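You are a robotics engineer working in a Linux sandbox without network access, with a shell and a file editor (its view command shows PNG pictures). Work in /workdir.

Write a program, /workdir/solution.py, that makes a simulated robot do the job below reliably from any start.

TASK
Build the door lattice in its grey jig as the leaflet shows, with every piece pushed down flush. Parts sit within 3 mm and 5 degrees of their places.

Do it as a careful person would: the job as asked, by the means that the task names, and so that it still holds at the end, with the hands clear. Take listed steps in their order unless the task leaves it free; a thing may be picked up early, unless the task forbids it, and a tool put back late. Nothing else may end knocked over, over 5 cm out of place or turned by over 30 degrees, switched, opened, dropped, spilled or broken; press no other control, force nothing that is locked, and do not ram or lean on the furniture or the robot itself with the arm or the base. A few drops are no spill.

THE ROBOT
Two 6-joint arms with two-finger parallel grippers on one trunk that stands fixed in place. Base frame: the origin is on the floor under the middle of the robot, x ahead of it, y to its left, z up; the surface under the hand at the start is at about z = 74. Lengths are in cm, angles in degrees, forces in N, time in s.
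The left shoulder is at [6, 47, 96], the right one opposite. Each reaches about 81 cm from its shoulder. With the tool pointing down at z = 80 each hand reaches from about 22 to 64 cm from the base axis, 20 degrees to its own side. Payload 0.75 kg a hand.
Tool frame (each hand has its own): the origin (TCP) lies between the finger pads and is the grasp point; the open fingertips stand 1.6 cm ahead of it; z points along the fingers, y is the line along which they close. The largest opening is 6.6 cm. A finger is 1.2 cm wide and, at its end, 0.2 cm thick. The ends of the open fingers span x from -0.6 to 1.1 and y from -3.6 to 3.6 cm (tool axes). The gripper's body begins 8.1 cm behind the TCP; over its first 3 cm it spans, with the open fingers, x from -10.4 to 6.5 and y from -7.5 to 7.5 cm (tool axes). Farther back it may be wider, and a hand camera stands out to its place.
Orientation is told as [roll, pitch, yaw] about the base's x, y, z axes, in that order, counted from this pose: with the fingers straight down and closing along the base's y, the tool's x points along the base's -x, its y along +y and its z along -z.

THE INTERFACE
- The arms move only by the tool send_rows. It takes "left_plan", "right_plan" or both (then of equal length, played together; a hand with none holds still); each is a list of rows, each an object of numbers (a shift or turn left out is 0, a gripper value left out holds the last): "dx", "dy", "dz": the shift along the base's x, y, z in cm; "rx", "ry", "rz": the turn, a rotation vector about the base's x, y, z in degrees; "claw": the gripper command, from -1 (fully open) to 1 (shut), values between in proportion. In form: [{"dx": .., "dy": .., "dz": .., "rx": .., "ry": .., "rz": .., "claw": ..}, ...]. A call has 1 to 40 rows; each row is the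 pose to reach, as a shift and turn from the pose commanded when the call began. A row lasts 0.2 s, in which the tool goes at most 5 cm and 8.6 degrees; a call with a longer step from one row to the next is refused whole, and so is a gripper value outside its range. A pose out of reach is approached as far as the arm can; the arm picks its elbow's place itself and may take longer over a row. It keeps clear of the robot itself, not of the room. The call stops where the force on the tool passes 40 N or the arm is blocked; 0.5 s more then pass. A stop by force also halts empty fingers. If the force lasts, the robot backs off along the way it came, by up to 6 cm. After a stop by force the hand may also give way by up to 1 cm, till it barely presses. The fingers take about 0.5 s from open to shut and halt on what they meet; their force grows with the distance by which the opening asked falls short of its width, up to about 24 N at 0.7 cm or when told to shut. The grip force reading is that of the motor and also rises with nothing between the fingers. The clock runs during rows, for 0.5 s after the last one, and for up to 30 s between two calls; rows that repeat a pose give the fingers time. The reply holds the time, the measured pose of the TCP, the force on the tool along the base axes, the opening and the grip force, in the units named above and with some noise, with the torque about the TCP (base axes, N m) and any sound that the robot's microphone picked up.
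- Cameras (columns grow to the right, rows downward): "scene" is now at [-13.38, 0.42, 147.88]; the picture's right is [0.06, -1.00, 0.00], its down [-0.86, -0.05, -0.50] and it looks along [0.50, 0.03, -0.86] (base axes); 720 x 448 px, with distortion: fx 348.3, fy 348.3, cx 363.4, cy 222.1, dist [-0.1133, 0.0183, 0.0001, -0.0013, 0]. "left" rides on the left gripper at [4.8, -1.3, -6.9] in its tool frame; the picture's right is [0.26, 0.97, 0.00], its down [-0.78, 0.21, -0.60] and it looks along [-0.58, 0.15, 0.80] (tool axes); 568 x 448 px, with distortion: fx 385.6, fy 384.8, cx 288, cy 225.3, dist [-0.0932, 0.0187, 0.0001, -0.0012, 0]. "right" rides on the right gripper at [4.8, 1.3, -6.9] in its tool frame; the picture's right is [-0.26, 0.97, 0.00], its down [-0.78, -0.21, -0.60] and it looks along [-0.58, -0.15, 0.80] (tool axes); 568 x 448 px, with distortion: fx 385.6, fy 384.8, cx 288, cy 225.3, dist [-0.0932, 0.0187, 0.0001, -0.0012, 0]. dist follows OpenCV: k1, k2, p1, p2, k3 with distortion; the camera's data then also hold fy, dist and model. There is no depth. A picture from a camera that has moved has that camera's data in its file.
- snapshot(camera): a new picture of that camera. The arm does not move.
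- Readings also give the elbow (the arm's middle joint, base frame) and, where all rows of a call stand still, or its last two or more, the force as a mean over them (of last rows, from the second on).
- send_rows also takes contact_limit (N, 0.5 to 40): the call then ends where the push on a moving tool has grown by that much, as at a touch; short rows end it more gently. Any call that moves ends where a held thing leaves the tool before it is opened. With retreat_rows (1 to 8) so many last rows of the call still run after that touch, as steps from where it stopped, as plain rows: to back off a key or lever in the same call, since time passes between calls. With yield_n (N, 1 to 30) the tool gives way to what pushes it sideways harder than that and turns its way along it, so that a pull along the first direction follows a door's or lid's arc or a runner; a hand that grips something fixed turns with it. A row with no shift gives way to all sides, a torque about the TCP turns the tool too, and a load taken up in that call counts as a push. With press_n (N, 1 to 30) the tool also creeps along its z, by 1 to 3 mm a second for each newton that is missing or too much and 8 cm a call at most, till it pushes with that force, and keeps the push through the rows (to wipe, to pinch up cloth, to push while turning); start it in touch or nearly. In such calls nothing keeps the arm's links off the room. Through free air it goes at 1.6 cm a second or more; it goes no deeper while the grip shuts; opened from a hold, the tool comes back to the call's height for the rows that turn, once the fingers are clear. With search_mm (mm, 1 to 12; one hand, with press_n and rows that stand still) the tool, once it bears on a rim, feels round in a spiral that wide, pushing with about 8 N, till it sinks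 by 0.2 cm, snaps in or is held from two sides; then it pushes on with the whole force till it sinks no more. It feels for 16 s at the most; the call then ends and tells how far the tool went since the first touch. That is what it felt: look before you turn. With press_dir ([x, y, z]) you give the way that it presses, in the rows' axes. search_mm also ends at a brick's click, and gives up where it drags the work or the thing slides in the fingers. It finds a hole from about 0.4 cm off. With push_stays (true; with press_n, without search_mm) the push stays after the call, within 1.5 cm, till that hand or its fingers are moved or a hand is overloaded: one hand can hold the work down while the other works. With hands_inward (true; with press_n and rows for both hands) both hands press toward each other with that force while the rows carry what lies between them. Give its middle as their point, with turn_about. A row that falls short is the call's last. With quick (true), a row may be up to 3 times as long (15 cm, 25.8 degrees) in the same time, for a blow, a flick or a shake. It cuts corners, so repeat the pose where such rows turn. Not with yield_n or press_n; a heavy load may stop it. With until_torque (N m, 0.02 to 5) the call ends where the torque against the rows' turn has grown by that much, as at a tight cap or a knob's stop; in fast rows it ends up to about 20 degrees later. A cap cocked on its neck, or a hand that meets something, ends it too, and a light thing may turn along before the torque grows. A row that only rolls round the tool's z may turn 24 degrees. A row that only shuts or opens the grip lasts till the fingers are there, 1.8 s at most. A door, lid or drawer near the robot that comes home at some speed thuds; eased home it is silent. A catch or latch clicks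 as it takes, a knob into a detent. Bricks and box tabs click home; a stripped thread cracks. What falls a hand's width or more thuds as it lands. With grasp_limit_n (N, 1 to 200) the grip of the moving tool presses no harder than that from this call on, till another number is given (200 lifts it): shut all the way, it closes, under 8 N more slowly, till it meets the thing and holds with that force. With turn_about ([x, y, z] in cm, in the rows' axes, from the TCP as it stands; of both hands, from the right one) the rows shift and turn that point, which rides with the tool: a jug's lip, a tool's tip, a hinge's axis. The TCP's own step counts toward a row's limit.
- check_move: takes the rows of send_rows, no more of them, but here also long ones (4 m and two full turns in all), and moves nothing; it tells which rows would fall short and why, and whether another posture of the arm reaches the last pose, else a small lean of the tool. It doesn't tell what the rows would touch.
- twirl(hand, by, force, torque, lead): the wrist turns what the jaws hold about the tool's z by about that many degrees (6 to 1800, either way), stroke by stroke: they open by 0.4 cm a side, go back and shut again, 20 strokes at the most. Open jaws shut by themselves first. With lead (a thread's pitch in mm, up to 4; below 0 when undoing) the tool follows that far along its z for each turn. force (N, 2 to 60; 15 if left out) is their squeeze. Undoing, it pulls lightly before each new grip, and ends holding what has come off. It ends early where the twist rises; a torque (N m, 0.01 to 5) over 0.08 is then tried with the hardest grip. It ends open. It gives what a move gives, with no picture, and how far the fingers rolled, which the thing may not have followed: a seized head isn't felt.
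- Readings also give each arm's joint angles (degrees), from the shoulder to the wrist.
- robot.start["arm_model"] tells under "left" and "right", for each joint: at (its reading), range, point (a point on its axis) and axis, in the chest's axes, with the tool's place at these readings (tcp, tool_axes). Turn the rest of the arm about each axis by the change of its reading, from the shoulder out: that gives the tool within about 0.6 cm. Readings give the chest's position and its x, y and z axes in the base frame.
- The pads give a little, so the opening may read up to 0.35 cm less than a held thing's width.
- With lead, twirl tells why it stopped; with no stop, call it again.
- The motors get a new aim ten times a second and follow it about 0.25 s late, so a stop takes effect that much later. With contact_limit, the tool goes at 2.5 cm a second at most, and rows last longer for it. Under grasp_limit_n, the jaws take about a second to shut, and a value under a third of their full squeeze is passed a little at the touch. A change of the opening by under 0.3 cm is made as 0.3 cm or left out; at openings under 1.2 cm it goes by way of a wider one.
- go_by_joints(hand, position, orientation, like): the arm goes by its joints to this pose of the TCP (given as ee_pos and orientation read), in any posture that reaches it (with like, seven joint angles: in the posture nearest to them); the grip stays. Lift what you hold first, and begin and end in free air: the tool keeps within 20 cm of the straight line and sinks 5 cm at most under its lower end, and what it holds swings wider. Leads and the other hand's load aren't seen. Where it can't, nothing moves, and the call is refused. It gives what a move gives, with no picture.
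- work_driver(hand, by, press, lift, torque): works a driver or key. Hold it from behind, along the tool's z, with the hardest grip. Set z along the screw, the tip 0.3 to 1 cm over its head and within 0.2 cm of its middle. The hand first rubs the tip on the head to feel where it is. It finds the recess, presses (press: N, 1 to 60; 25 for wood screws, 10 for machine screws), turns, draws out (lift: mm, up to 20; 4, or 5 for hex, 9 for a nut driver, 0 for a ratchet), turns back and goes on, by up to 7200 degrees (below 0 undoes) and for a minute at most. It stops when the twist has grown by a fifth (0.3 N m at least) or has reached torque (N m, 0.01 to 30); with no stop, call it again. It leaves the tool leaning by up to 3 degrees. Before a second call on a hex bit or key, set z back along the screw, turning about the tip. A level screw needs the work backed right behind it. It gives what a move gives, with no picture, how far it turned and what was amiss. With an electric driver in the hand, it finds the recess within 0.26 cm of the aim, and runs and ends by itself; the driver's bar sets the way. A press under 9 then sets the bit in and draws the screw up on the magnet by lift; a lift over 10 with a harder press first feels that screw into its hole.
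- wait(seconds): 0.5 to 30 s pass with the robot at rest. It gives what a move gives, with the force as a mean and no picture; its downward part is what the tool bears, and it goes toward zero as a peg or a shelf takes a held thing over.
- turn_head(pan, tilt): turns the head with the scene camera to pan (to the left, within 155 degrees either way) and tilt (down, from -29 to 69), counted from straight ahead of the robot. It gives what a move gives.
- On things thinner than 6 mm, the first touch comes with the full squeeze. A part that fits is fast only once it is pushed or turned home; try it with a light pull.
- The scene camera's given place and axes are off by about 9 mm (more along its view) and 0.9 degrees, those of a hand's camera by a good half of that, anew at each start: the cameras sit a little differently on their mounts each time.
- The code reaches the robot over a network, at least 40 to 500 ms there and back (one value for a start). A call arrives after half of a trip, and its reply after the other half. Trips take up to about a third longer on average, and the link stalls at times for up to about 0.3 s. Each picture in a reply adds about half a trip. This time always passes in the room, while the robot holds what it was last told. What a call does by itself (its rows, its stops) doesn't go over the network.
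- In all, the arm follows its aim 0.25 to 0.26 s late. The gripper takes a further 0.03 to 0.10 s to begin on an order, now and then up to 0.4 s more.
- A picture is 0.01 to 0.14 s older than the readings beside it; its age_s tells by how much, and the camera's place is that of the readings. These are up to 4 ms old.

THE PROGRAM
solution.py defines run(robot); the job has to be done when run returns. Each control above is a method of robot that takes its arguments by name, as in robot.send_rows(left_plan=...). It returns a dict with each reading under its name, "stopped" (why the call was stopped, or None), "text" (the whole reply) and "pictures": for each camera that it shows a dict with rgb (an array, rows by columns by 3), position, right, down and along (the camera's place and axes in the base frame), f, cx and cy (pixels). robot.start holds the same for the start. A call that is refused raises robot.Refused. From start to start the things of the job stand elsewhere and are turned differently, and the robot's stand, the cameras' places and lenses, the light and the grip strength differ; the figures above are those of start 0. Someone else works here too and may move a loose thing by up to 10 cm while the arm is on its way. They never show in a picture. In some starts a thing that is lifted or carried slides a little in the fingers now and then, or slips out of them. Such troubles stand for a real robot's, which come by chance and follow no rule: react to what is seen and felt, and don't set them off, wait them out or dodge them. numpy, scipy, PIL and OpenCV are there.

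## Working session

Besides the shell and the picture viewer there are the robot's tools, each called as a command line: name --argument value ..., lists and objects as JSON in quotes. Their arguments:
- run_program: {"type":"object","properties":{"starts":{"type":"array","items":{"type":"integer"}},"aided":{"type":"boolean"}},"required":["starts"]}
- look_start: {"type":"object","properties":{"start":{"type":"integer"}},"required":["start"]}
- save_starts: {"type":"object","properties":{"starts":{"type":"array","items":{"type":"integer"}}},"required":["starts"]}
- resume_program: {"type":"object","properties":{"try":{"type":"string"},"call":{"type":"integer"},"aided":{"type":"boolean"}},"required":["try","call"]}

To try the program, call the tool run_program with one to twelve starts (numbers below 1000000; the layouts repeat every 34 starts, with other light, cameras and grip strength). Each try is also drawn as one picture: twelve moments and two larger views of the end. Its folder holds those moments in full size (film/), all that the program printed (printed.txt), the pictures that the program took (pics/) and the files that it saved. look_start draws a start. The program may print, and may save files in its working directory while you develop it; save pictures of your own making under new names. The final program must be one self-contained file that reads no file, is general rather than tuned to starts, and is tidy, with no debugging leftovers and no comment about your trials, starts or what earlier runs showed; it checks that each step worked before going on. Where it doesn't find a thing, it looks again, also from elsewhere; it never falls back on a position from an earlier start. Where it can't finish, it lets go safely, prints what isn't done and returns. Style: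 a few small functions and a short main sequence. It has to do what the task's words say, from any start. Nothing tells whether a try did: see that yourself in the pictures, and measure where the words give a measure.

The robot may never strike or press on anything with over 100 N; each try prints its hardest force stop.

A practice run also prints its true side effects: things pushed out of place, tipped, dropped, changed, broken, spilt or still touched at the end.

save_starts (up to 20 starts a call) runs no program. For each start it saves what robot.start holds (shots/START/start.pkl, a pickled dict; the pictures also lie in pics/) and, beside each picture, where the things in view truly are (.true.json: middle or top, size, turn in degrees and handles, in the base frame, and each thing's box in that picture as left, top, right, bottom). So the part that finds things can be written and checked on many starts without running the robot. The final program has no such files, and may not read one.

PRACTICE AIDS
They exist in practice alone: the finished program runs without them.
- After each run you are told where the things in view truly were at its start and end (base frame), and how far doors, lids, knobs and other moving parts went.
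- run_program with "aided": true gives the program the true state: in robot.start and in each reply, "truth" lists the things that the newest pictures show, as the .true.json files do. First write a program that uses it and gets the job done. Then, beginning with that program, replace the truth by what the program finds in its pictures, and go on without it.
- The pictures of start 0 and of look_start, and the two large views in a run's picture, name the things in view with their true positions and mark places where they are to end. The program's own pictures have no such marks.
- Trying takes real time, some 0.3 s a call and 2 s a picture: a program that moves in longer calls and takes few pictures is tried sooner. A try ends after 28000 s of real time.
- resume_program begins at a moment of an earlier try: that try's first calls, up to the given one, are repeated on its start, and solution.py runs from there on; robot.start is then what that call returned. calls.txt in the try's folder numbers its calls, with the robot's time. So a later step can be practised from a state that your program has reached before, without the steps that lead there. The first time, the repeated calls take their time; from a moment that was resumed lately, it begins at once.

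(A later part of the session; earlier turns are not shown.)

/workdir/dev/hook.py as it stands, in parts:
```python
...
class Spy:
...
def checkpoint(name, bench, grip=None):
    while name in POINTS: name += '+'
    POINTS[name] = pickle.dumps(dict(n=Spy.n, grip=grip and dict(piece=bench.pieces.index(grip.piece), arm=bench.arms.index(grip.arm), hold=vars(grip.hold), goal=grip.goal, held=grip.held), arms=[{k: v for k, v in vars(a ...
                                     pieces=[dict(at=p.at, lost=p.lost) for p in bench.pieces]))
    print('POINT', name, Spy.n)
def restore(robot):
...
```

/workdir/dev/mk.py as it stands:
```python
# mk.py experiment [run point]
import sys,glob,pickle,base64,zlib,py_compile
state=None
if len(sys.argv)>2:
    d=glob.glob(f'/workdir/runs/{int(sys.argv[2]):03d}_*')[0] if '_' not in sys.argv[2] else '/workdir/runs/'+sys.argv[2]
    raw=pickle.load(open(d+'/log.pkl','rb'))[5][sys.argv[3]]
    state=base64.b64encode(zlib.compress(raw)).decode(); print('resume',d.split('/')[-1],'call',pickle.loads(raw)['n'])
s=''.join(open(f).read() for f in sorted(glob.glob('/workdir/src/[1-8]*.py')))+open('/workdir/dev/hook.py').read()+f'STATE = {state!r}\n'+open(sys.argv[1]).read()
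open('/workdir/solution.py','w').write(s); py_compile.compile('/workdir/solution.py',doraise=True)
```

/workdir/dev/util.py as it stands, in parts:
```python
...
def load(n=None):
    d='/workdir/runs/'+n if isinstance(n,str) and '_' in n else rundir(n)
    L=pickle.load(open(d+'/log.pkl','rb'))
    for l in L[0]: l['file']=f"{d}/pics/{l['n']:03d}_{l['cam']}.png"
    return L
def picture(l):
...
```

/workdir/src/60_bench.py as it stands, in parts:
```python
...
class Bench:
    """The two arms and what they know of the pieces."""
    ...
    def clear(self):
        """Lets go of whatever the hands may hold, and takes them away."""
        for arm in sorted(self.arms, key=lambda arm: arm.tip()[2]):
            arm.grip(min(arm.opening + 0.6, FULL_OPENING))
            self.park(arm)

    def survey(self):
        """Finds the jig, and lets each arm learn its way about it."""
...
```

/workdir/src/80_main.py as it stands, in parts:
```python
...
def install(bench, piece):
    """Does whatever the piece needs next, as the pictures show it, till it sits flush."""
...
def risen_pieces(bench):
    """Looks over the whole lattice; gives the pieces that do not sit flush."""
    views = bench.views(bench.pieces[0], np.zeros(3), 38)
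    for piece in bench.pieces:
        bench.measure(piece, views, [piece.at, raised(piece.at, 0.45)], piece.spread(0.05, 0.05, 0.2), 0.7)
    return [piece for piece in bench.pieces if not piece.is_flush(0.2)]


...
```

```bash
cd /workdir && cat src/60_bench.py src/70_moves.py
```

```text
# ------------------------------------------------------------------------------------ the bench

LOOKOUTS = [(14, -33), (-18, -28), (0, -35), (0, 0), (-20, 0), (0, -18), (0, 26), (-20, 24), (-5, -48)]


class Bench:
    """The two arms and what they know of the pieces."""

    def __init__(self, robot):
        self.robot, self.pieces = robot, kit()
        self.arms = [Arm(robot, 'left'), Arm(robot, 'right')]

    def things(self, but=None):
        return BENCH + [(piece.shape, piece.at) for piece in self.pieces if piece is not but and not piece.lost]

    def other(self, arm):
        return self.arms[arm is self.arms[0]]

    def park(self, arm):
        """Takes a hand out of the way."""
        rest = hand_pose((-20, 36 * arm.sign, 18), -20 * arm.sign)
        arm.recover()
        if norm(change(arm.tool(), rest)[:3]) > 3:
            arm.move(arm.above(8), rest, pace=3)

    def clear(self):
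        """Lets go of whatever the hands may hold, and takes them away."""
        for arm in sorted(self.arms, key=lambda arm: arm.tip()[2]):
            arm.grip(min(arm.opening + 0.6, FULL_OPENING))
            self.park(arm)

    def survey(self):
        """Finds the jig, and lets each arm learn its way about it."""
        for arm in self.arms:
            arm.jump(hand_pose((36, 38 * arm.sign, 96), -20 * arm.sign))
        for pan, tilt in ((0, 48), (-6, 42), (6, 54), (0, 36)):
            self.robot.turn_head(pan=pan, tilt=tilt)
            jig = find_jig(View(self.robot.snapshot(camera='scene')['pictures']['scene']), self.things())
            if jig is not None:
                break
        else:
            raise Trouble('the jig does not show')
        for arm in self.arms:
            arm.jig = jig
        for arm in self.arms:
            calibrate(arm, self.things())
            self.park(arm)

    def watch(self, arm, point, distance=30):
        """Turns a free hand's camera on a point."""
        way = (point - arm.mount(arm.model)[:3, 3]) * [1, 1, 0]
        back, height = norm(way) - np.clip(norm(way) - 0.83 * distance, 24, 56), 8 + 0.28 * distance
        tool = hand_pose((0, 0, 0), 0, np.clip(heading((height, back)) - 36, -20, 30))
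        tool = pose(rz=heading(way) - heading((tool @ arm.camera)[:3, 2])) @ tool
        tool = pose(*point - back * unit(way) + (0, 0, height) - (tool @ arm.camera)[:3, 3]) @ tool
        if norm(change(arm.tool(), tool)[:3]) > 1.5 or arm.opening < 6:
            if arm.tip()[2] < 3:
                arm.move(arm.above(4), pace=1)
            arm.move(arm.above(5), tool, pace=3, opening=FULL_OPENING)

    def look(self, arm, piece):
        """A picture from a hand, with its camera placed by the other things that are known."""
        arm.rest()
        view = arm.snapshot()
        shades = view.shades + self.other(arm).body()
        view.shades = shades + [(piece.shape, piece.at)]
        first = view.at  # DEBUG
        share = fit_camera(view, self.things(piece), (0.04,) * 3 + (0.1,) * 3, (3, 2))
        print('    look', arm.side, round(share, 2), six(inv(first) @ view.at))  # DEBUG
        view.shades = shades
        return view

    def views(self, piece, point, distance=30):
        """Pictures of a point from both hands."""
        for arm in sorted(self.arms, key=lambda arm: norm(arm.tip() - point)):
            self.watch(arm, point, distance)
        return [self.look(arm, piece) for arm in self.arms]

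    def measure(self, piece, views, guesses, spread, least=0.6):
        """Looks for the piece near some guessed poses; gives whether it shows there."""
        at, share = locate(views, self.things(piece), piece.shape, guesses, spread)
        print('    measure', piece.name, round(share, 2), six(inv(guesses[0]) @ at), six(at))  # DEBUG
        keep(piece.name, views, self.things(piece) + [(piece.shape, at)])  # DEBUG
        if share > least:
            piece.at = at
        return share > least

    def confirm(self, piece, arm):
        """Makes sure, from close by, that the piece still lies where it did."""
        self.park(self.other(arm))
        self.watch(arm, piece.at[:3, 3], 24 if piece.is_bar else 18)
        piece.lost = not self.measure(piece, [self.look(arm, piece)], [piece.at], piece.spread(0.3, 0.2, 0.02), 0.45)
        return not piece.lost

    def inspect(self, piece):
        """Sees how the piece sits in its place."""
        views = self.views(piece, piece.place[:3, 3])
        guesses = [raised(piece.place, height) for height in (0, 0.45, 0.9, 1.35)] + [piece.at]
        piece.lost = not (self.measure(piece, views, guesses, piece.spread(0.2, 0.1, 0.35), 0.65) or
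                          self.measure(piece, views, guesses, piece.spread(0.6, 0.5, 0.5)))
        if not piece.lost and piece.is_flush():
            piece.at = raised(piece.place, max(piece.misfit()[1].mean(), 0))

    def find(self, piece):
        """Seeks a piece by its colour: around where it was last known to be, then all over the mat."""
        for x, y in [piece.at[:2, 3], *LOOKOUTS]:
            for _ in range(2):
                views = self.views(piece, np.array([x, y, -0.5]))
                maps = [evidence(view, self.things(piece), piece.kind) for view in views]
                at, score = search_colour(views, maps, piece.core, pose(x, y, -0.5), np.array([8, 8, 1, 3, 4, 60]))
                print('    seek', piece.name, round(x, 1), round(y, 1), round(score, 2), six(at))  # DEBUG
                far, (x, y) = norm(at[:2, 3] - (x, y)) > 5, at[:2, 3]
                if score < 0.4 or not far:
                    break
            guesses = [at @ pose(along, rx=roll) for roll in ((0,) if piece.is_ring else (0, 90, -90))
                       for along in ((-1.5, 0, 1.5) if piece.is_bar else (0,))]
            if score > 0.4 and self.measure(piece, views, guesses, piece.spread(0.6, 0.5, 0.5)):
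                piece.lost = False
                return
        raise Trouble(f'{piece.name} is nowhere to be seen')


# ------------------------------------------------------------------------------------ handling a piece

CARRY_LEVEL = 3.0


class Grip:
    """A piece in a hand, on its way to the goal of a leg."""

    def __init__(self, bench, piece, leg):
        self.bench, self.piece, self.arm, self.hold, self.goal = bench, piece, leg.arm, leg.hold, leg.goal
        self.held, self.place, self.push = inv(self.hold.tool), {}, {}

    def take(self, source):
        """Closes the fingers on the piece and lifts it."""
        arm, hold = self.arm, self.hold
        grasp = source @ hold.tool
        arm.move(arm.above(4), raised(grasp, CARRY_LEVEL + 1 - source[2, 3]), raised(grasp, 2), opening=hold.span + hold.gap)
        arm.settle(raised(grasp, 1.3), 0.08 if hold.gap < 1 else 0.2)
        arm.move(grasp, pace=0.2)
        arm.grip(0, rows=5, grasp_limit_n=200)
        self.held = pose(*six(inv(arm.tool()) @ grasp) * [1, 0, 1, 0, 1, 0]) @ self.held
        print('      gripped', arm.opening, six(inv(arm.tool()) @ grasp))  # DEBUG
        self.check()
        arm.move(raised(arm.tool(), 1), pace=0.3)
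        arm.move(raised(arm.tool(), max(CARRY_LEVEL - 1 - source[2, 3], 0)), pace=1)

    def holds_it(self):
        return -0.3 < self.arm.opening - self.hold.span < 0.15

    def check(self):
        if not self.holds_it():
            raise Trouble(f'{self.piece.name} is not in the fingers')

    def bring(self):
        """Carries the piece above its goal; gives whether the hand could set it there as it now holds it."""
        self.arm.move(raised(self.arm.tool(), max(CARRY_LEVEL - (self.arm.tool() @ self.held)[2, 3], 0)),
                      raised(self.goal, CARRY_LEVEL - self.goal[2, 3]) @ inv(self.held))
        self.sight()
        return room(self.arm, raised(self.goal, 0.8) @ inv(self.held)) > -0.5

    def sight(self):
        """Sees with both cameras how the piece lies in the fingers."""
        bench, piece = self.bench, self.piece
        self.check()
        bench.watch(bench.other(self.arm), self.goal[:3, 3] + (0, 0, 1.5), 33)
        self.follow()
        views = [bench.look(arm, piece) for arm in (bench.other(self.arm), self.arm)]
        closing = np.abs(self.held[1, :3])
        spread = np.r_[0.3 - 0.2 * closing, 0.5 + closing * (1.5 if piece.is_bar else 4)]
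        if any(bench.measure(piece, views, [self.arm.tool() @ self.held], spread * k, 0.55) for k in (1, 3)):
            self.held = inv(self.arm.tool()) @ piece.at

    def follow(self):
        self.piece.at = self.arm.tool() @ self.held

    def tool(self):
        return self.goal @ askew(self.piece, **self.place) @ inv(self.held)

    def offset(self):
        return six(inv(self.goal) @ self.arm.tool() @ self.held)

    def height(self):
        """How far the piece stands above its goal, at the fingers."""
        spot = inv(self.held) @ pose(*TIP)
        return (self.arm.tool() @ self.held @ spot - self.goal @ spot)[2, 3]

    def force(self):
        return self.goal[:3, :3] @ [self.push['ahead'], self.push['left'], -self.push['down']]

    def hover(self, **place):
        self.place, self.push = place, dict(ahead=0, left=0, down=0)
        self.arm.settle(self.tool(), 0.15)

    def go(self, pace=0.15, **steps):
        """Steers the piece through places near its goal, and with pushes (N); gives its height."""
        way, forces = [], []
        for values in np.broadcast(*steps.values(), [0]):
            start, force = self.tool(), self.force()
            for name, value in zip(steps, values):
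                (self.push if name in self.push else self.place)[name] = value
            rows = self.arm.path(start, self.tool(), pace, 1 + norm(self.force() - force) / 3)
            way += rows
            forces += list(np.linspace(force, self.force(), len(rows) + 1)[1:])
        self.arm.send(self.arm.led(way, forces))
        print('      go', *[f'{k}={np.array(v).round(2)}' for k, v in steps.items()], '->', self.offset(), round(self.height(), 2))  # DEBUG
        return self.height()

    def work_down(self, level, tries, crosswise=True, press=3.0):
        """Pushes the piece down to a level; where it sticks, it is rubbed to and fro ever harder."""
        size, strokes = 0, np.array([[1, -1, 0, 0, 0], [0, 0, 1, -1, 0]] if crosswise else [[1, -1, 0], [0, 0, 0]])
        for _ in range(tries):
            before = self.height()
            if before < level:
                break
            self.go(up=max(before - 0.15, -0.1), down=press)
            if size:
                rub = min(0.5 * (size + 1), 2.2) * strokes
                self.go(along=0.2 * strokes[0], aside=0.2 * strokes[1], ahead=rub[0], left=rub[1], pace=0.1)
            size += self.height() > before - 0.1
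        return self.height() < level

    def ease(self):
        self.go(up=self.height(), ahead=0, left=0, down=0)

    def loosen(self):
        self.arm.grip(self.hold.span + 0.22)

    def shake_down(self, up=None):
        """Pushes the loose bar from side to side between the fingers, so that it drops where it fits."""
        self.go(up=up or 0.3 - carry(self.goal @ inv(self.held), TIP)[2] + 0.48 * abs(self.hold.tool[2, 0]),
                aside=[0, 0.4, -0.4, 0.35, -0.35, 0], swing=[0, 0, 0, 0.2, 0.2, 0], pace=0.18)

    def let_go(self):
        self.arm.grip(self.hold.span + min(self.hold.gap, 0.5))
        self.arm.move(raised(self.arm.tool(), 2), pace=0.4)


def set_down(grip):
    grip.bring()
    grip.hover(up=0.4)
    grip.go(up=-0.15, pace=0.1)
    grip.piece.at = grip.goal


def seat_lower_bar(grip):
    """One end drops in first; the bar is pushed home against it, always to the left, and the other end follows."""
    left = np.sign(grip.goal[1, 0])
    grip.hover(along=-0.25 * left, up=1.2)
    grip.loosen()
    grip.shake_down()
    grip.arm.grip(0, rows=5, grasp_limit_n=5)
    grip.go(along=[0.4 * left, 0.1 * left])
    grip.loosen()
    grip.shake_down()


def seat_far_bar(grip):
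    """Held by one end, the bar feels for the far pocket first, then for the near one."""
    grip.hover(along=0.3, up=1.5, tilt=-0.2)
    grip.go(up=1.4, swing=[0, 0.7, -0.7, 0.4, 0], tilt=[-0.9, -1.0, -1.2, -1.4, -1.4], pace=0.05)
    grip.go(along=-0.35, up=1.3, tilt=-1.3)
    for _ in range(4):
        if grip.go(up=0.3, tilt=-0.3, aside=[0, 0.6, -0.6, 0], swing=[0, -0.6, 0.6, 0]) < 0.25:
            break


def seat_upper_bar(grip):
    """The laps feel for the lower bars; let loose, the bar then finds its pockets."""
    grip.hover(up=1.9)
    grip.work_down(1.0, 7, crosswise=False)
    grip.ease()
    grip.loosen()
    grip.shake_down(0.9)


def seat_in_cell(grip):
    """Lowered level into its cell, the piece is rubbed till it sinks into the mouth of its joints."""
    grip.hover(up=2.0)
    grip.go(up=1.05, pace=0.1)
    grip.work_down(1.3, 5, press=2)
    grip.ease()


def insert(grip):
    """Brings a piece into its joints; gives whether it may be let go there."""
    piece = grip.piece
    for _ in range(3):
        if not grip.bring():
            break
        if piece.is_bar:
            (seat_upper_bar if not piece.laps_up else seat_far_bar if grip.hold.lengthwise else seat_lower_bar)(grip)
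            piece.at = grip.goal
            return True
        seat_in_cell(grip)
        grip.sight()
        if piece.has_entered():
            return True
    return False


def put_aside(grip):
    """Sets a piece that has shifted in the fingers down on the mat, to be taken anew."""
    grip.arm.recover()
    grip.bench.park(grip.bench.other(grip.arm))
    goals = [stop @ turn for stop in stopovers(grip.piece) for turn in grip.piece.turns]
    grip.goal = min(goals, key=lambda goal: effort(grip.arm, goal @ inv(grip.held)))
    set_down(grip)


def carry_piece(bench, piece):
    """Takes a piece one leg nearer to its place."""
    leg = next_leg(bench.arms, piece)
    print(piece.name, leg.arm.side, leg.hold.note, leg.last, round(leg.cost, 1))  # DEBUG
    if not bench.confirm(piece, leg.arm):
        return
    grip, placed = Grip(bench, piece, leg), False
    try:
        grip.take(piece.at @ leg.turn)
        checkpoint(piece.name + ' held', bench, grip)  # DEBUG
        if not leg.last:
            set_down(grip)
        elif insert(grip):
            placed = True
        else:
            put_aside(grip)
    except Trouble:
        grip.follow()
        if not grip.holds_it():
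            raise
        put_aside(grip)
    grip.let_go()
    if placed:
        bench.inspect(piece)


# ------------------------------------------------------------------------------------ pushing flush

def pointer(arms, spot, yaws):
    """The arm and tool pose that press most upright on a spot, with the lowest edge of the fingertips."""
    ways = []
    for arm in arms:
        for lean in (0, 10, 15, 20, 25, 30, 35, 40, 44):
            for yaw in yaws:
                tool = hand_pose(spot, yaw, lean) @ pose(x=-0.48 * (lean > 0))
                least = min(room(arm, tool), room(arm, raised(tool, 2)))
                if least > 1.5:
                    ways.append((lean / 10 + 8 / least + abs(yaw) / 200, arm, tool))
    return min(ways, key=lambda way: way[0])[1:] if ways else None


def press(arm, tool, opening, height, most):
    """Comes down with the fingertips on a piece of some height, and pushes ever harder toward a pose."""
    arm.move(arm.above(4), raised(tool, 3.3), opening=opening)
    arm.settle(raised(tool, height + 0.5), 0.12)
    for force in (2, 9, 16, most, most):
        way = arm.path(arm.tool(), raised(tool, max(height - 0.2, 0)), 0.15, 4)
        pushed = np.linalg.lstsq(arm.levers(way[-1]), arm.strain / SOFTNESS, rcond=None)[0]
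        arm.send(arm.led(way, np.linspace(pushed, (0, 0, -force), len(way))))
        *stray, height = change(tool, arm.tool())[:3]
        print('      press', force, (arm.tool() - tool)[:3, 3])  # DEBUG
        if force > 15 and height < 0.08 or force > 5 and norm(stray) > 0.35:
            break
    arm.move(raised(tool, 3), pace=0.5)


def push(bench, piece, first, most):
    """One push: in the middle of a piece that has just entered level, else toward its highest end."""
    heights = piece.misfit()[1]
    level = first and np.ptp(heights) < 0.4
    both_tips = level and piece.is_ring
    out = 2.2 if not piece.is_bar else OUTER
    if level:
        out = 0.8 if piece.kind == 'strip' and piece.laps_up else 0
    for share in (1,) if piece.is_ring else (1, 0.85, 0.65, 0.45):
        spot = share * out * unit(piece.ends[heights.argmax()]) + (0, 0, HEIGHT / 2)
        x, y, z = carry(piece.aligned(), spot)
        flush = carry(piece.place, spot)
        way = pointer(bench.arms, flush, (-45, 45) if both_tips else range(-90, 91, 15))
        if way:
            arm, tool = way
            print('   push', piece.name, arm.side, spot, six(tool @ DOWN)[3:], most)  # DEBUG
            bench.park(bench.other(arm))
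            return press(arm, tool, 4.2 * both_tips, max(z - flush[2], 0.1), most)


def push_home(bench, piece):
    """Pushes and looks in turn; gives False once the piece has stopped giving way."""
    idle = 0
    for turn in range(9):
        before = piece.misfit()[1].mean()
        push(bench, piece, turn == 0, 24 + 3 * idle)
        bench.inspect(piece)
        if piece.lost or piece.is_flush() or not piece.has_entered():
            return True
        idle = idle + 1 if piece.misfit()[1].mean() > before - 0.06 else 0
        if idle == 3:
            break
    return False
```

```bash
cd /workdir && cat src/80_main.py; cat dev/f2.py; ls runs/031_start0; ls runs/031_start0/pics | head -70; tail -5 runs/031_start0/calls.txt; ls -la runs/031_start0/log.pkl
```

```text
# ------------------------------------------------------------------------------------ the job

def install(bench, piece):
    """Does whatever the piece needs next, as the pictures show it, till it sits flush."""
    jammed = False
    for _ in range(14):
        if piece.lost:
            bench.find(piece)
        if piece.is_flush(0.28 if jammed else 0.17):
            return
        if not piece.stands():
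            raise Trouble(f'{piece.name} has fallen over')
        try:
            if piece.has_entered() and not jammed:
                jammed = not push_home(bench, piece)
            else:
                jammed = False
                carry_piece(bench, piece)
        except Trouble as trouble:
            print(f'{piece.name}: {trouble}')
            piece.lost = True
            bench.clear()
    raise Trouble(f'{piece.name} does not go in')


def risen_pieces(bench):
    """Looks over the whole lattice; gives the pieces that do not sit flush."""
    views = bench.views(bench.pieces[0], np.zeros(3), 38)
    for piece in bench.pieces:
        bench.measure(piece, views, [piece.at, raised(piece.at, 0.45)], piece.spread(0.05, 0.05, 0.2), 0.7)
    return [piece for piece in bench.pieces if not piece.is_flush(0.2)]


def build(bench):
    for piece in bench.pieces:
        install(bench, piece)
        checkpoint(piece.name + ' done', bench)  # DEBUG
    for piece in risen_pieces(bench):
        bench.inspect(piece)
        if not piece.lost and not piece.is_flush():
            push_home(bench, piece)
exec(open('/workdir/dev/util.py').read())
LOG,MOV,KEEP,start,SEEN,POINTS=load(31)
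l=LOG[-1]; print(l['n'], np.abs(cv2.imread(l['file'])[:,:,::-1].astype(int)-l['pic']['rgb']).max())
# rings in recorded right-hand views
P=kit(); p=P[16]; ims=[]
for S in SEEN:
    if 'before' not in S['name']: continue
    vs,th=seen_views(LOG,S); m=evidence(vs[0],th,'ring'); m2=evidence(vs[0],th,'strip')
    if (m>.9).sum()<150: continue
    T,sc=search_colour(vs,[m],p.core,pose(0,-35,-1.3),np.array([8,8,.01,.1,.1,60.]))
    F,sh=locate(vs,th,p.shape,[T],p.spread(.6,.5,.02)); print(S['name'],sc,six(T),six(F),sh)
    ims+=[overlay(vs[0],th+[(p.shape,F)],[len(th)],1)]+[cv2.resize(cv2.cvtColor((x*255).astype(np.uint8),cv2.COLOR_GRAY2BGR),None,fx=2,fy=2)[::-1,::-1].copy() for x in (m,m2)]
    rays=vs[0].rays(2); d,c,o=cast(th+[(p.shape,F)]+vs[0].shades,vs[0].at,rays); seen=vs[0].image[::2,::2].reshape(-1,3)
    for lab,l in (('top',1.0),('side',0.5)):
        k=(o==len(th))&(norm(c-np.array(COLOUR['ring'])*l,axis=1)<6); print('   ',lab,k.sum(),np.median(seen[k],0),np.median(tints(seen[k]),0), tints(np.array(COLOUR['ring'])*l), 'tray',np.median(seen[o==1],0))
mont(ims[:9],3,'/workdir/tmp/s.png')
calls.txt
film
film.png
log.pkl
pics
printed.txt
solution.py
1011_right.json
1011_right.png
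1015_left.json
1015_left.png
1017_right.json
1017_right.png
1041_left.json
1041_left.png
1043_right.json
1043_right.png
1048_right.json
1048_right.png
1057_right.json
1057_right.png
1078_right.json
1078_right.png
1082_left.json
1082_left.png
1085_right.json
1085_right.png
1109_left.json
1109_left.png
1111_right.json
1111_right.png
1116_right.json
1116_right.png
1125_right.json
1125_right.png
1150_right.json
1150_right.png
1154_left.json
1154_left.png
1156_right.json
1156_right.png
1179_left.json
1179_left.png
1181_right.json
1181_right.png
603_left.json
603_left.png
605_right.json
605_right.png
610_right.json
610_right.png
620_right.json
620_right.png
631_right.json
631_right.png
635_left.json
635_left.png
637_right.json
637_right.png
661_left.json
661_left.png
663_right.json
663_right.png
668_right.json
668_right.png
677_right.json
677_right.png
705_right.json
705_right.png
709_left.json
709_left.png
711_right.json
711_right.png
735_left.json
735_left.png
737_right.json
737_right.png
1102 2306.4 s snapshot
1103 2308.1 s send_rows
1104 2308.4 s snapshot
1105 2311.8 s send_rows
1106 2314.4 s send_rows
-rw-r--r-- 1 agent agent 50932291 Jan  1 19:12 runs/031_start0/log.pkl
```

```bash
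cd /workdir && python3 - <<'E'
import pickle,glob,cv2,numpy as np
L=pickle.load(open('runs/031_start0/log.pkl','rb'))
fs=sorted(glob.glob('runs/031_start0/pics/*.png'),key=lambda s:int(s.split('/')[-1].split('_')[0]))
print(len(L[0]),len(fs))
for l,f in list(zip(L[0],fs))[:70:8]:
    print(l['n'],l['cam'],f,np.abs(cv2.imread(f)[:,:,::-1].astype(int)-l['pic']['rgb']).max())
E
ls runs/013_start0/pics | head -50; cat runs/031_start0/pics/603_left.json
```

```text
64 64
539 left runs/031_start0/pics/603_left.png 0
597 right runs/031_start0/pics/663_right.png 0
674 right runs/031_start0/pics/742_right.png 0
752 left runs/031_start0/pics/822_left.png 0
820 right runs/031_start0/pics/892_right.png 0
881 right runs/031_start0/pics/954_right.png 0
966 left runs/031_start0/pics/1041_left.png 0
1035 right runs/031_start0/pics/1111_right.png 0
000_left.json
000_left.png
000_right.json
000_right.png
000_scene.json
000_scene.png
005_scene.json
005_scene.png
009_left.json
009_left.png
011_left.json
011_left.png
014_left.json
014_left.png
016_left.json
016_left.png
019_left.json
019_left.png
021_left.json
021_left.png
024_left.json
024_left.png
027_left.json
027_left.png
029_left.json
029_left.png
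035_right.json
035_right.png
037_right.json
037_right.png
039_right.json
039_right.png
042_right.json
042_right.png
045_right.json
045_right.png
048_right.json
048_right.png
050_right.json
050_right.png
053_right.json
053_right.png
055_right.json
055_right.png
079_left.json
079_left.png
081_right.json
081_right.png
084_left.json
084_left.png
{"position": [32.44, 18.83, 97.09], "right": [0.5554, 0.8291, -0.0642], "down": [0.4362, -0.2248, 0.8713], "along": [0.7079, -0.5119, -0.4865], "f": 385.6, "cx": 288.0, "cy": 225.3, "fy": 384.8, "dist": [-0.0932, 0.0187, 0.0001, -0.0012, 0], "model": "radial", "age_s": 0.033}
```

```bash
cd /workdir && python3 - <<'E'
s=open('dev/util.py').read()
s=s.replace("""    for l in L[0]: l['file']=f"{d}/pics/{l['n']:03d}_{l['cam']}.png"
""","""    fs=sorted((f for f in glob.glob(d+'/pics/*.png') if '/000_' not in f),key=lambda s:int(s.split('/')[-1].split('_')[0]))
    if len(fs)!=len(L[0]): print('PICS',len(fs),len(L[0]))
    for l,f in zip(L[0][::-1],fs[::-1]): l['file']=f
""")
open('dev/util.py','w').write(s)
E
python3 dev/f2.py
```

```text
1104 0
strip 1 before 0.9878572681675881 [  4.46 -35.24  -1.3   -0.02   0.   -39.5 ] [  3.93 -34.96  -1.31  -0.05   0.08  -5.36] 0.97
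    top 121 [148.67  84.42  73.94] [9.34 5.6  1.09] [9.25 7.91 1.7 ] tray [166.22 144.49 112.59]
    side 640 [66.85 27.93 21.89] [7.55 7.56 1.79] [8.03 7.41 1.54] tray [166.22 144.49 112.59]
strip 3 before 0.9590027340905757 [ 18.09 -34.46  -1.3    0.01   0.03 -12.19] [ 17.36 -34.42  -1.31   0.01  -0.06   2.28] 1.0
    top 141 [180.37  94.76  80.77] [9.59 6.4  1.51] [9.25 7.91 1.7 ] tray [188.47 166.02 130.54]
    side 508 [87.35 39.04 32.09] [8.09 7.49 1.58] [8.03 7.41 1.54] tray [188.47 166.02 130.54]
strip 3 before 0.9627947491267296 [-20.43 -28.72  -1.3    0.01  -0.     4.63] [-20.68 -28.21  -1.31  -0.08   0.23  32.46] 1.0
    top 108 [199.55 116.24 103.59] [9.93 5.73 1.3 ] [9.25 7.91 1.7 ] tray [249.53 219.51 173.12]
    side 479 [109.35  50.21  40.81] [8.5  7.71 2.05] [8.03 7.41 1.54] tray [249.53 219.51 173.12]
strip 4 before 0.9739780843780412 [  4.48 -35.01  -1.3    0.    -0.    -7.17] [  3.87 -34.89  -1.32   0.09  -0.01  -5.21] 0.9943502824858758
    top 386 [186.98  89.21  71.82] [9.5  7.01 1.92] [9.25 7.91 1.7 ] tray [211.96 187.95 150.09]
    side 802 [79.48 34.42 27.45] [7.89 7.55 1.5 ] [8.03 7.41 1.54] tray [211.96 187.95 150.09]
strip 5 before 0.4788118712518409 [  4.03 -34.92  -1.3   -0.01  -0.    37.27] [  4.79 -35.47  -1.3   -0.11   0.32  35.57] 0.5909090909090909
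    top 96 [134.72  71.56  57.41] [9.1  7.02 1.81] [9.25 7.91 1.7 ] tray [122.05 104.78  80.94]
    side 213 [64.01 26.84 21.44] [7.48 7.29 1.49] [8.03 7.41 1.54] tray [122.05 104.78  80.94]
strip 5 before 0.9166255816131881 [-20.36 -28.67  -1.3    0.01   0.01   7.36] [-20.67 -28.23  -1.31   0.22   0.25  31.5 ] 1.0
    top 61 [191.82 116.45 106.64] [9.9  5.19 1.04] [9.25 7.91 1.7 ] tray [252.96 228.86 182.04]
    side 335 [113.81  52.58  42.27] [8.58 7.56 2.  ] [8.03 7.41 1.54] tray [252.96 228.86 182.04]
strip 6 before 0.6318617715593503 [  4.4  -34.8   -1.3    0.04  -0.06 -32.83] [  3.9  -34.94  -1.31  -0.23   0.03  -5.49] 1.0
    top 302 [117.95  55.06  45.39] [8.64 7.01 1.78] [9.25 7.91 1.7 ] tray [114.26  99.16  76.69]
    side 744 [46.83 19.   15.81] [6.99 7.32 1.21] [8.03 7.41 1.54] tray [114.26  99.16  76.69]
strip 7 before 0.9935836228182519 [  4.11 -35.07  -1.3    0.01   0.    40.39] [  3.9  -34.92  -1.32  -0.17  -0.15  -5.25] 0.9947643979057592
    top 804 [137.89  63.86  50.79] [8.89 7.29 2.  ] [9.25 7.91 1.7 ] tray [155.69 135.84 104.78]
    side 1641 [60.99 26.42 21.29] [7.46 7.25 1.26] [8.03 7.41 1.54] tray [155.69 135.84 104.78]
strip 8 before 0.9708196418984923 [ 18.03 -34.44  -1.3    0.01  -0.01  -5.84] [ 17.41 -34.41  -1.29  -0.29  -0.28   2.38] 0.9954954954954955
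    top 346 [164.18  78.51  64.6 ] [9.26 7.   1.86] [9.25 7.91 1.7 ] tray [199.39 177.02 142.  ]
    side 783 [79.05 33.91 26.82] [7.86 7.56 1.55] [8.03 7.41 1.54] tray [199.39 177.02 142.  ]
```

View /workdir/tmp/s.png

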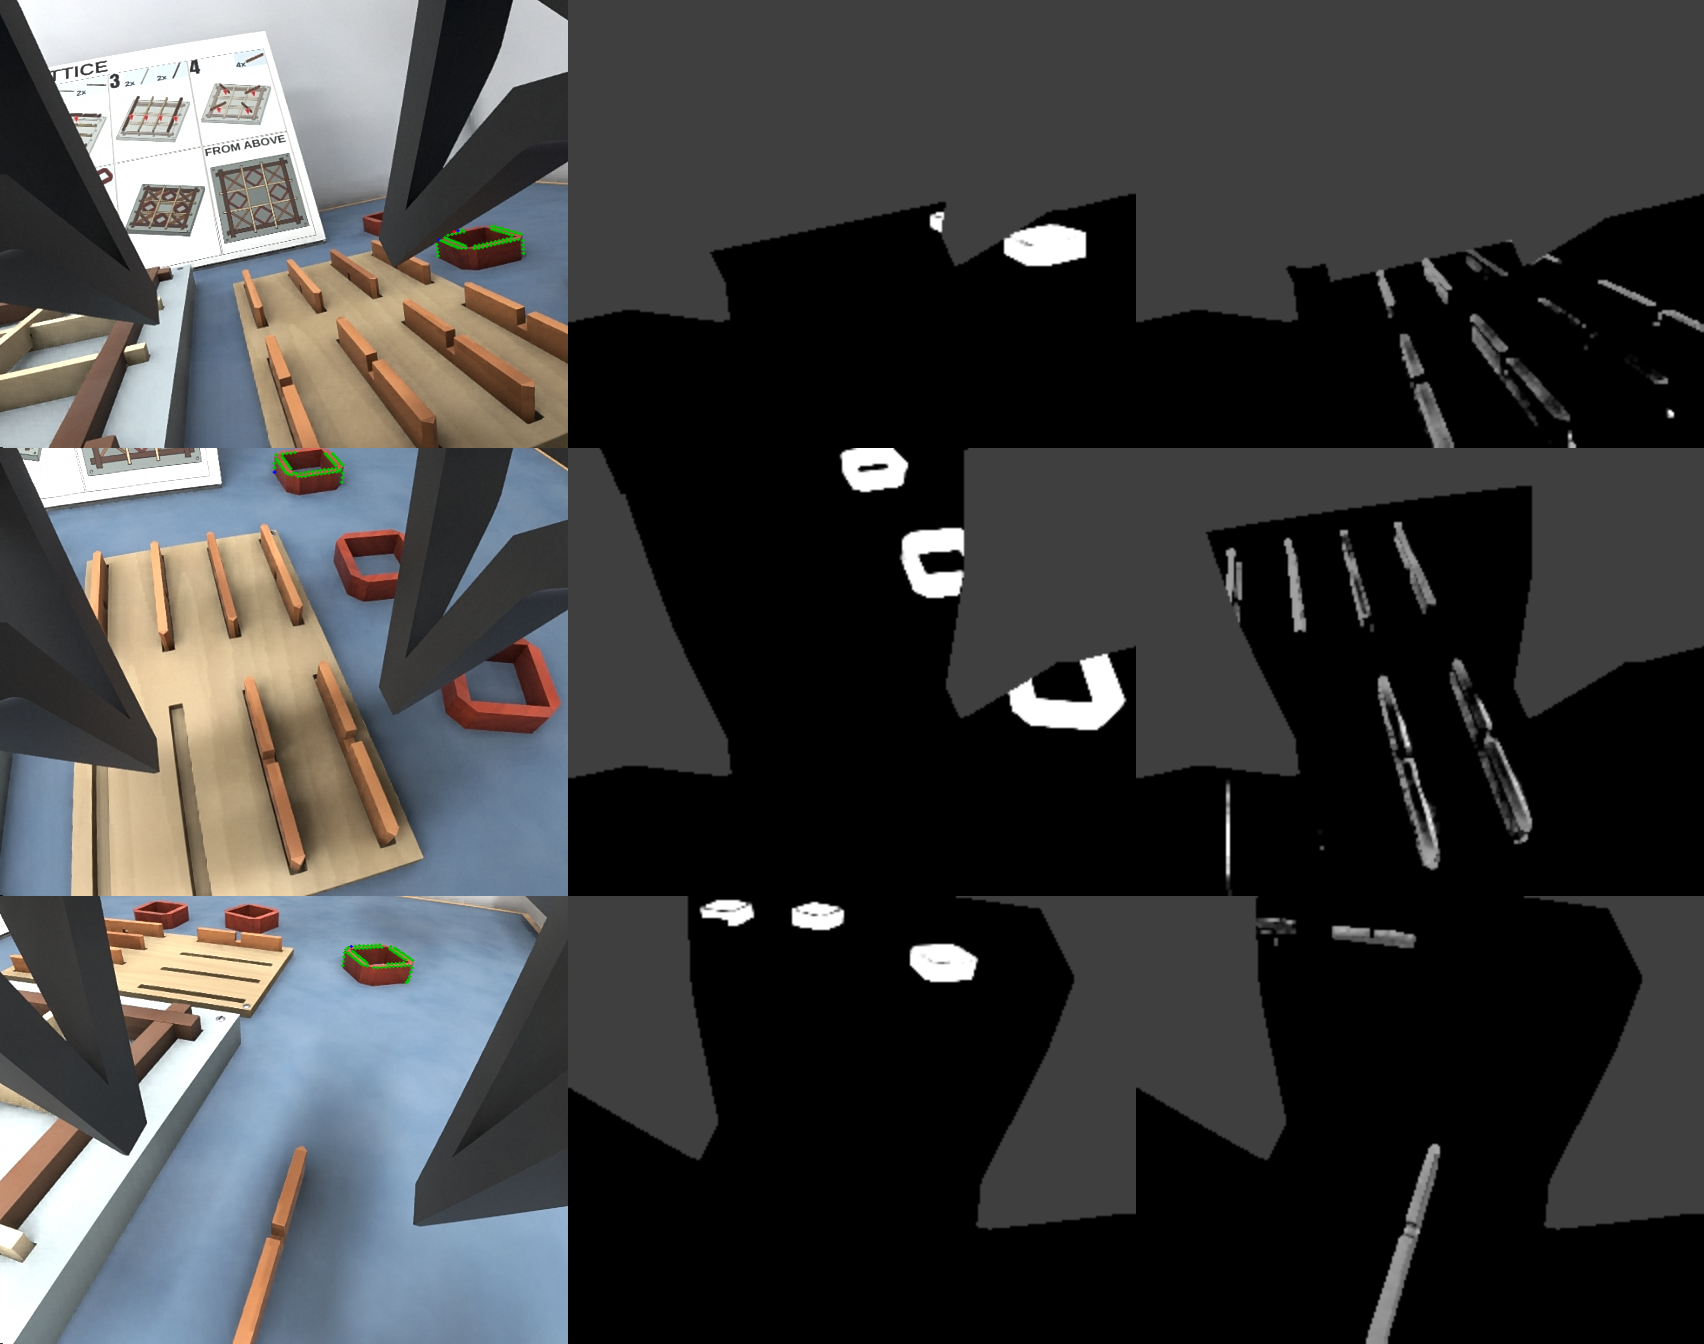

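```bash
cd /workdir && sed -i 's/for _ in range(14):/for _ in range(ATTEMPTS):/' src/80_main.py && sed -i 's/^def install(bench, piece):/ATTEMPTS = 9\n\n\ndef install(bench, piece):/' src/80_main.py && cat > dev/e12.py <<'E'
def main(robot):
    b = restore(robot)
    if b is None:
        b = Bench(robot); b.survey(); checkpoint('cal', b)
    bad = []
    for piece in b.pieces:
        try:
            install(b, piece)
            checkpoint(piece.name + ' done', b)
        except Trouble as t:
            print('GAVE UP', t); bad.append(str(t)); b.clear()
            if piece.is_bar or len(bad) > 3: break
    if not bad:
        r = risen_pieces(b); print('RISEN', [p.name for p in r])
    b.clear()
    print('BAD', bad, 'calls', Spy.n)
E
python3 dev/mk.py dev/e12.py && sed -n 1,200p dev/mock.py && cat dev/pp.sh dev/seen.py
```

```text
# a crude stand-in for the robot, to shake out errors in the code: mock.py [drop call] [drop mode]
import sys,pickle,time,os
os.chdir('/workdir/tmp')
exec(compile(open('/workdir/solution.py').read(),'solution.py','exec'))
L=pickle.load(open('/workdir/runs/013_start0/log.pkl','rb')); ST=L[3]; SCENE=[l for l in L[0] if l['cam']=='scene'][0]['pic']; del L
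JIG=pose(56.3,-3,76.1); rng=np.random.default_rng(1)
EVENTS=eval(sys.argv[1]) if len(sys.argv)>1 else {}
class Robot:
    class Refused(Exception): pass
    def __init__(s):
        s.start=ST; s.a={k:Arm(s,k) for k in ('left','right')}; s.P=kit(); s.held={}; s.lifts=0; s.timer=None
        for a in s.a.values(): a.jig=JIG; a.cmd=a.read_tool(a.q); a.want=6.6
        for p,(x,y,r) in zip(s.P[16:],((19.5,-30,10),(3.8,-34.8,30),(-6.2,-36.9,50),(-20,-29,70))): p.at=pose(x,y,-1.3,rz=r)
        if STATE:
            for p,d in zip(s.P,pickle.loads(zlib.decompress(base64.b64decode(STATE)))['pieces']):
                if not d.get('lost'): p.at=d['at']
        for p in s.P[:EVENTS.get('skip',0)]: p.at=p.place
    def reply(s,stopped=None):
        r=dict(stopped=stopped,text='')
        for k,a in s.a.items():
            T=a.read_tool(a.q); r[k+'_ee_pos']=T[:3,3].tolist(); r[k+'_orientation']=Rotation.from_matrix((T@DOWN)[:3,:3]).as_euler('xyz',degrees=True).tolist()
            r[k+'_grip_width']=a.opening; r[k+'_joint angles']=[0]*7
        return r
    def follow(s,a):
        aim=joint_angles(pose(*-a.shoulder)@a.cmd); d,f=droop_and_friction(a.q); before=a.tip(); a.q=np.clip(a.q,aim+d-f,aim+d+f)
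        if a.side in s.held: p,H=s.held[a.side]; p.at=a.tool()@H
        elif a.want<0.1 or abs(a.want-4.2)<.01:
            for p in s.P:
                t=carry(inv(p.at)@a.tool(),TIP+[.48*(a.tool()[2,2]>-.99),0,0])
                if t[2]<0.8 and before[2]>p.at[2,3]+0.3 and abs(t[0])<p.length/2 and abs(t[1])<p.width/2+.3 and p.has_entered(): p.at=p.place
    def land(s,p):
        st,h=p.misfit()
        if st<0.35: p.at=raised(p.place,0 if p.is_bar and p.laps_up else 1.1); return
        x,y=p.at[:2,3]; ground=0.7 if max(abs(x),abs(y))<13 else -1.4 if any(a<x<b and c<y<d for a,b,c,d in TRAYS) else TABLE
        yaw=heading(p.at[:2,0]); roll=90*np.round(heading((p.at[2,2],p.at[2,1]))/90)
        p.at=pose(x,y,ground+(p.width if roll%180 else HEIGHT)/2,rz=yaw)@pose(rx=roll)
    def claw(s,a,want):
        a.want=want
        if a.side in s.held:
            if want>a.opening+0.2:
                p=s.held.pop(a.side)[0]; a.opening=want
                if not any(q is p for q,_ in s.held.values()): s.land(p)
            return
        for p in s.P if want<0.1 and a.opening>0.3 else ():
            pts=np.c_[np.linspace(-a.opening/2,a.opening/2,133)]*[0,1,0]+[.34,0,1.2]; loc=carry(inv(p.at)@a.tool(),pts)
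            ins=np.any([(loc@n.T-o<=0).all(1) for n,o in p.shape.planes],0)
            if ins.any():
                y=pts[ins,1]; H=pose(y=-(y.max()+y.min())/2)@inv(a.tool())@p.at; a.opening=np.ptp(y)-0.05; s.held[a.side]=p,H; s.lifts+=1
                s.timer=EVENTS.get(s.lifts) and [12,EVENTS[s.lifts]]; return
        a.opening=want
    def send_rows(s,left_plan=None,right_plan=None,**kw):
        for k,plan in (('left',left_plan),('right',right_plan)):
            a=s.a[k]; c0=a.cmd; last=c0; assert plan is None or 0<len(plan)<=40
            for row in plan or ():
                a.cmd=changed(c0,np.array([row.get(n,0) for n in ROW_KEYS])); d=change(last,a.cmd); last=a.cmd
                assert norm(d[:3])<=5 and norm(d[3:])<=8.6,d
                s.follow(a)
                o=s.a['left' if k=='right' else 'right']
                A,B=[carry(x.tool(),[(0,y,z) for y,z in ((0,1),(0,-5),(5,-10),(-5,-10),(0,-15),(0,-22))]) for x in (a,o)]
                gap=norm(A[:,None]-B[None],axis=2).min()
                if gap<9 and len(s.held)<2: print('CLOSE',round(gap,1),Spy.n)
                if 'claw' in row: s.claw(a,(1-row['claw'])/2*6.6)
                if s.timer and k in s.held:
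                    s.timer[0]-=1
                    if s.timer[0]==0:
                        mode=s.timer[1]; p,H=s.held[k]; s.timer=None; print('MOCK',mode,p.name)
                        if mode=='slide': s.held[k]=p,pose(.3,0,.2,0,6,0)@H
                        else:
                            del s.held[k]; a.opening=0; p.at=pose(*mode[:2],0,rz=mode[2])@pose(rx=mode[3]); s.land(p); a.cmd=a.read_tool(a.q); return s.reply('left the tool')
        return s.reply()
    def go_by_joints(s,hand,position,orientation,like=None):
        a=s.a[hand]; a.cmd=frame(Rotation.from_euler('xyz',orientation,degrees=True).as_matrix(),position)@DOWN
        a.q=joint_angles(pose(*-a.shoulder)@a.cmd); s.follow(a); return s.reply()
    def turn_head(s,pan,tilt): return s.reply()
    def snapshot(s,camera):
        pic=dict(SCENE if camera=='scene' else ST['pictures'][camera]); v=View(pic); th=BENCH+[(p.shape,p.at) for p in s.P]
        if camera=='scene': at=inv(JIG)@v.read
        else:
            a=s.a[camera]; at=a.tool()@a.given_camera; R=JIG@at
            pic.update(position=R[:3,3],right=R[:3,0],down=R[:3,1],along=R[:3,2])
            for b in s.a.values(): th+=fingers(b.tool(),b.opening,FINGERS)
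        key=(camera,); 
        if key not in RAYS: RAYS[key]=v.rays(1)
        pic['rgb']=cast(th,at,RAYS[key])[1].reshape(v.rgb.shape).clip(0,255).astype(np.uint8)
        return dict(s.reply(),pictures={camera:pic})
RAYS={}; FINGERS=Shape('robot',finger_blocks())
def keep(*a): LOG.clear()
r=Robot(); t=time.time(); spy=Spy(r); b=Bench(spy)
for p in b.pieces[:EVENTS.get('skip',0)]: p.at=p.place; p.lost=False
if EVENTS.get('survey'): b.survey()
else:
    for a in b.arms: a.jig=JIG; a.jump(hand_pose((-20,36*a.sign,18),-20*a.sign))
build(b); b.clear()
print('calls',Spy.n,'time',time.time()-t,[p.name for p in r.P if not p.is_flush()])
#!/bin/bash
# pp.sh run [pattern to drop]
grep -v "${2:-look\|settle}" /workdir/runs/$1*/printed.txt | sed -e 's/along=\[[^]]*\] aside=\[[^]]*\]/rub/' -e 's/  */ /g' | cut -c1-150
# seen.py run pattern [scale] [cols] [raw]: overlays of kept views whose name matches
exec(open('/workdir/dev/util.py').read())
import re
LOG,MOV,KEEP,start,SEEN,POINTS=load(sys.argv[1])
ims=[]
for k,S in enumerate(SEEN):
    vs,th=seen_views(LOG,S)
    for i,v in enumerate(vs):
        if re.search(sys.argv[2],f"#{k} {S['name']} v{i}"):
            ims.append(overlay(v,th,[len(th)-1],scale=float(sys.argv[3]) if len(sys.argv)>3 else 1,text=f"{k} {S['name']} {S['n']}",dots=len(sys.argv)<6))
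mont(ims,min(len(ims),int(sys.argv[4]) if len(sys.argv)>4 else 4),'/workdir/tmp/s.png'); print(len(SEEN),len(ims))
```

```bash
cd /workdir && timeout 560 python3 dev/mock.py "{'skip':16}" 2>&1 | grep -v "settle\|look\|  go \|  # " | cut -c1-170 | tail -60
```

```text
POINT ring 1 held+ 55
    measure ring 1 1.0 [-0.   -0.    0.    0.01  0.04  0.04] [  6.59  -0.     3.     0.01   0.05 -44.95]
    measure ring 1 1.0 [-0.   -0.    0.    0.01  0.    0.01] [  6.62  -0.02   0.95   0.01  -0.   -45.01]
    measure ring 1 0.99 [-0.   -0.03  1.6  -0.01  0.   -0.01] [ 6.62 -0.02  1.5  -0.01 -0.   44.99]
ring 1 right (0, 0, 90, 41, 5.0) True 4.3
    measure ring 1 1.0 [ 0.   -0.   -0.   -0.03  0.02 -0.07] [ 6.62 -0.02  1.5  -0.04  0.   44.92]
      gripped 4.8954545454545455 [ 0.  0. -0. -0.  0. -0.]
POINT ring 1 held++ 86
    measure ring 1 1.0 [-0.   -0.    0.    0.    0.05  0.06] [  6.59  -0.     3.     0.01   0.05 -44.94]
    measure ring 1 1.0 [-0.   -0.    0.    0.01  0.    0.02] [  6.6   -0.     0.95   0.01  -0.   -44.98]
    measure ring 1 0.99 [ 0.   -0.    1.6   0.01  0.03 -0.05] [ 6.6  -0.    1.5   0.    0.03 44.95]
ring 1 right (0, 0, -90, 41, 5.0) True 4.3
    measure ring 1 1.0 [ 0.    0.    0.   -0.04 -0.02  0.01] [ 6.6  -0.    1.5  -0.03  0.   44.96]
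      gripped 4.8954545454545455 [ 0.  0. -0. -0.  0. -0.]
POINT ring 1 held+++ 117
    measure ring 1 1.0 [ 0.    0.    0.   -0.   -0.05  0.05] [  6.59  -0.     3.     0.06  -0.01 135.05]
    measure ring 1 1.0 [ 0.    0.    0.   -0.01  0.    0.02] [  6.61  -0.02   0.95  -0.01  -0.01 135.  ]
    measure ring 1 0.99 [-0.   -0.03  1.6  -0.02  0.02 -0.04] [ 6.62 -0.02  1.5  -0.02  0.01 44.96]
ring 1 right (0, 0, 90, 41, 5.0) True 4.3
    measure ring 1 1.0 [ 0.    0.    0.   -0.   -0.   -0.01] [ 6.62 -0.02  1.5  -0.02  0.01 44.95]
      gripped 4.8954545454545455 [ 0.  0. -0. -0.  0. -0.]
POINT ring 1 held++++ 148
    measure ring 1 1.0 [-0.   -0.    0.    0.01  0.02  0.02] [  6.6   -0.01   3.    -0.     0.03 -44.99]
    measure ring 1 1.0 [-0.   -0.    0.    0.    0.    0.02] [  6.61  -0.02   0.95   0.     0.   -45.  ]
    measure ring 1 0.99 [-0.   -0.02  1.6   0.02  0.01 -0.02] [ 6.62 -0.02  1.5   0.01  0.01 44.98]
ring 1 right (0, 0, 90, 41, 5.0) True 4.3
    measure ring 1 1.0 [ 0.    0.    0.   -0.03  0.02 -0.03] [ 6.61 -0.01  1.5  -0.02  0.02 44.95]
      gripped 4.8954545454545455 [ 0.  0. -0. -0.  0. -0.]
POINT ring 1 held+++++ 179
    measure ring 1 1.0 [-0.   -0.    0.    0.03  0.01  0.03] [  6.59  -0.01   2.99  -0.     0.02 -44.97]
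    measure ring 1 1.0 [-0.   -0.    0.    0.    0.01  0.03] [  6.61  -0.01   0.95   0.01   0.01 -44.98]
    measure ring 1 0.99 [-0.   -0.01  1.6   0.04  0.    0.11] [ 6.61 -0.01  1.5   0.04  0.02 45.11]
ring 1 right (0, 0, 90, 41, 5.0) True 4.3
    measure ring 1 1.0 [ 0.   -0.   -0.   -0.06  0.02 -0.18] [ 6.61 -0.01  1.5  -0.03  0.01 44.93]
      gripped 4.8954545454545455 [ 0.  0. -0. -0.  0. -0.]
POINT ring 1 held++++++ 210
    measure ring 1 1.0 [-0.   -0.    0.    0.    0.03  0.05] [  6.59  -0.     3.    -0.01   0.04 -44.94]
    measure ring 1 1.0 [ 0.   -0.    0.    0.02 -0.    0.03] [  6.61  -0.02   0.95   0.02  -0.01 -44.99]
    measure ring 1 0.99 [-0.   -0.03  1.6  -0.02  0.01 -0.03] [ 6.62 -0.02  1.5  -0.02  0.   44.97]
ring 1 right (0, 0, 90, 41, 5.0) True 4.3
    measure ring 1 1.0 [ 0.    0.    0.    0.01  0.01 -0.01] [ 6.62 -0.02  1.5  -0.01  0.01 44.96]
      gripped 4.8954545454545455 [ 0.  0. -0. -0.  0. -0.]
POINT ring 1 held+++++++ 241
    measure ring 1 1.0 [-0.   -0.    0.    0.02  0.01  0.05] [  6.6   -0.03   2.99  -0.01   0.02 -44.99]
    measure ring 1 1.0 [-0.   -0.    0.   -0.    0.01  0.03] [  6.6   -0.     0.95  -0.     0.01 -44.97]
    measure ring 1 0.99 [ 0.   -0.    1.6   0.01  0.03 -0.04] [ 6.6  -0.    1.5   0.    0.03 44.96]
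ring 1 right (0, 0, 90, 41, 5.0) True 4.3
    measure ring 1 1.0 [ 0.    0.    0.   -0.02 -0.01  0.01] [ 6.6  -0.    1.5  -0.02  0.02 44.96]
      gripped 4.8954545454545455 [ 0.  0. -0. -0.  0. -0.]
POINT ring 1 held++++++++ 272
    measure ring 1 1.0 [-0.   -0.    0.    0.03  0.01  0.04] [  6.59  -0.     2.99   0.01   0.02 -44.95]
    measure ring 1 1.0 [-0.   -0.    0.   -0.01  0.01  0.02] [  6.61  -0.02   0.95  -0.     0.01 -44.99]
    measure ring 1 0.99 [-0.   -0.02  1.6   0.02  0.01 -0.03] [ 6.62 -0.02  1.5   0.01  0.01 44.97]
Traceback (most recent call last):
  File "/workdir/dev/mock.py", line 93, in <module>
    build(b); b.clear()
    ~~~~~^^^
  File "solution.py", line 1329, in build
  File "solution.py", line 1316, in install
Trouble: ring 1 does not go in
```

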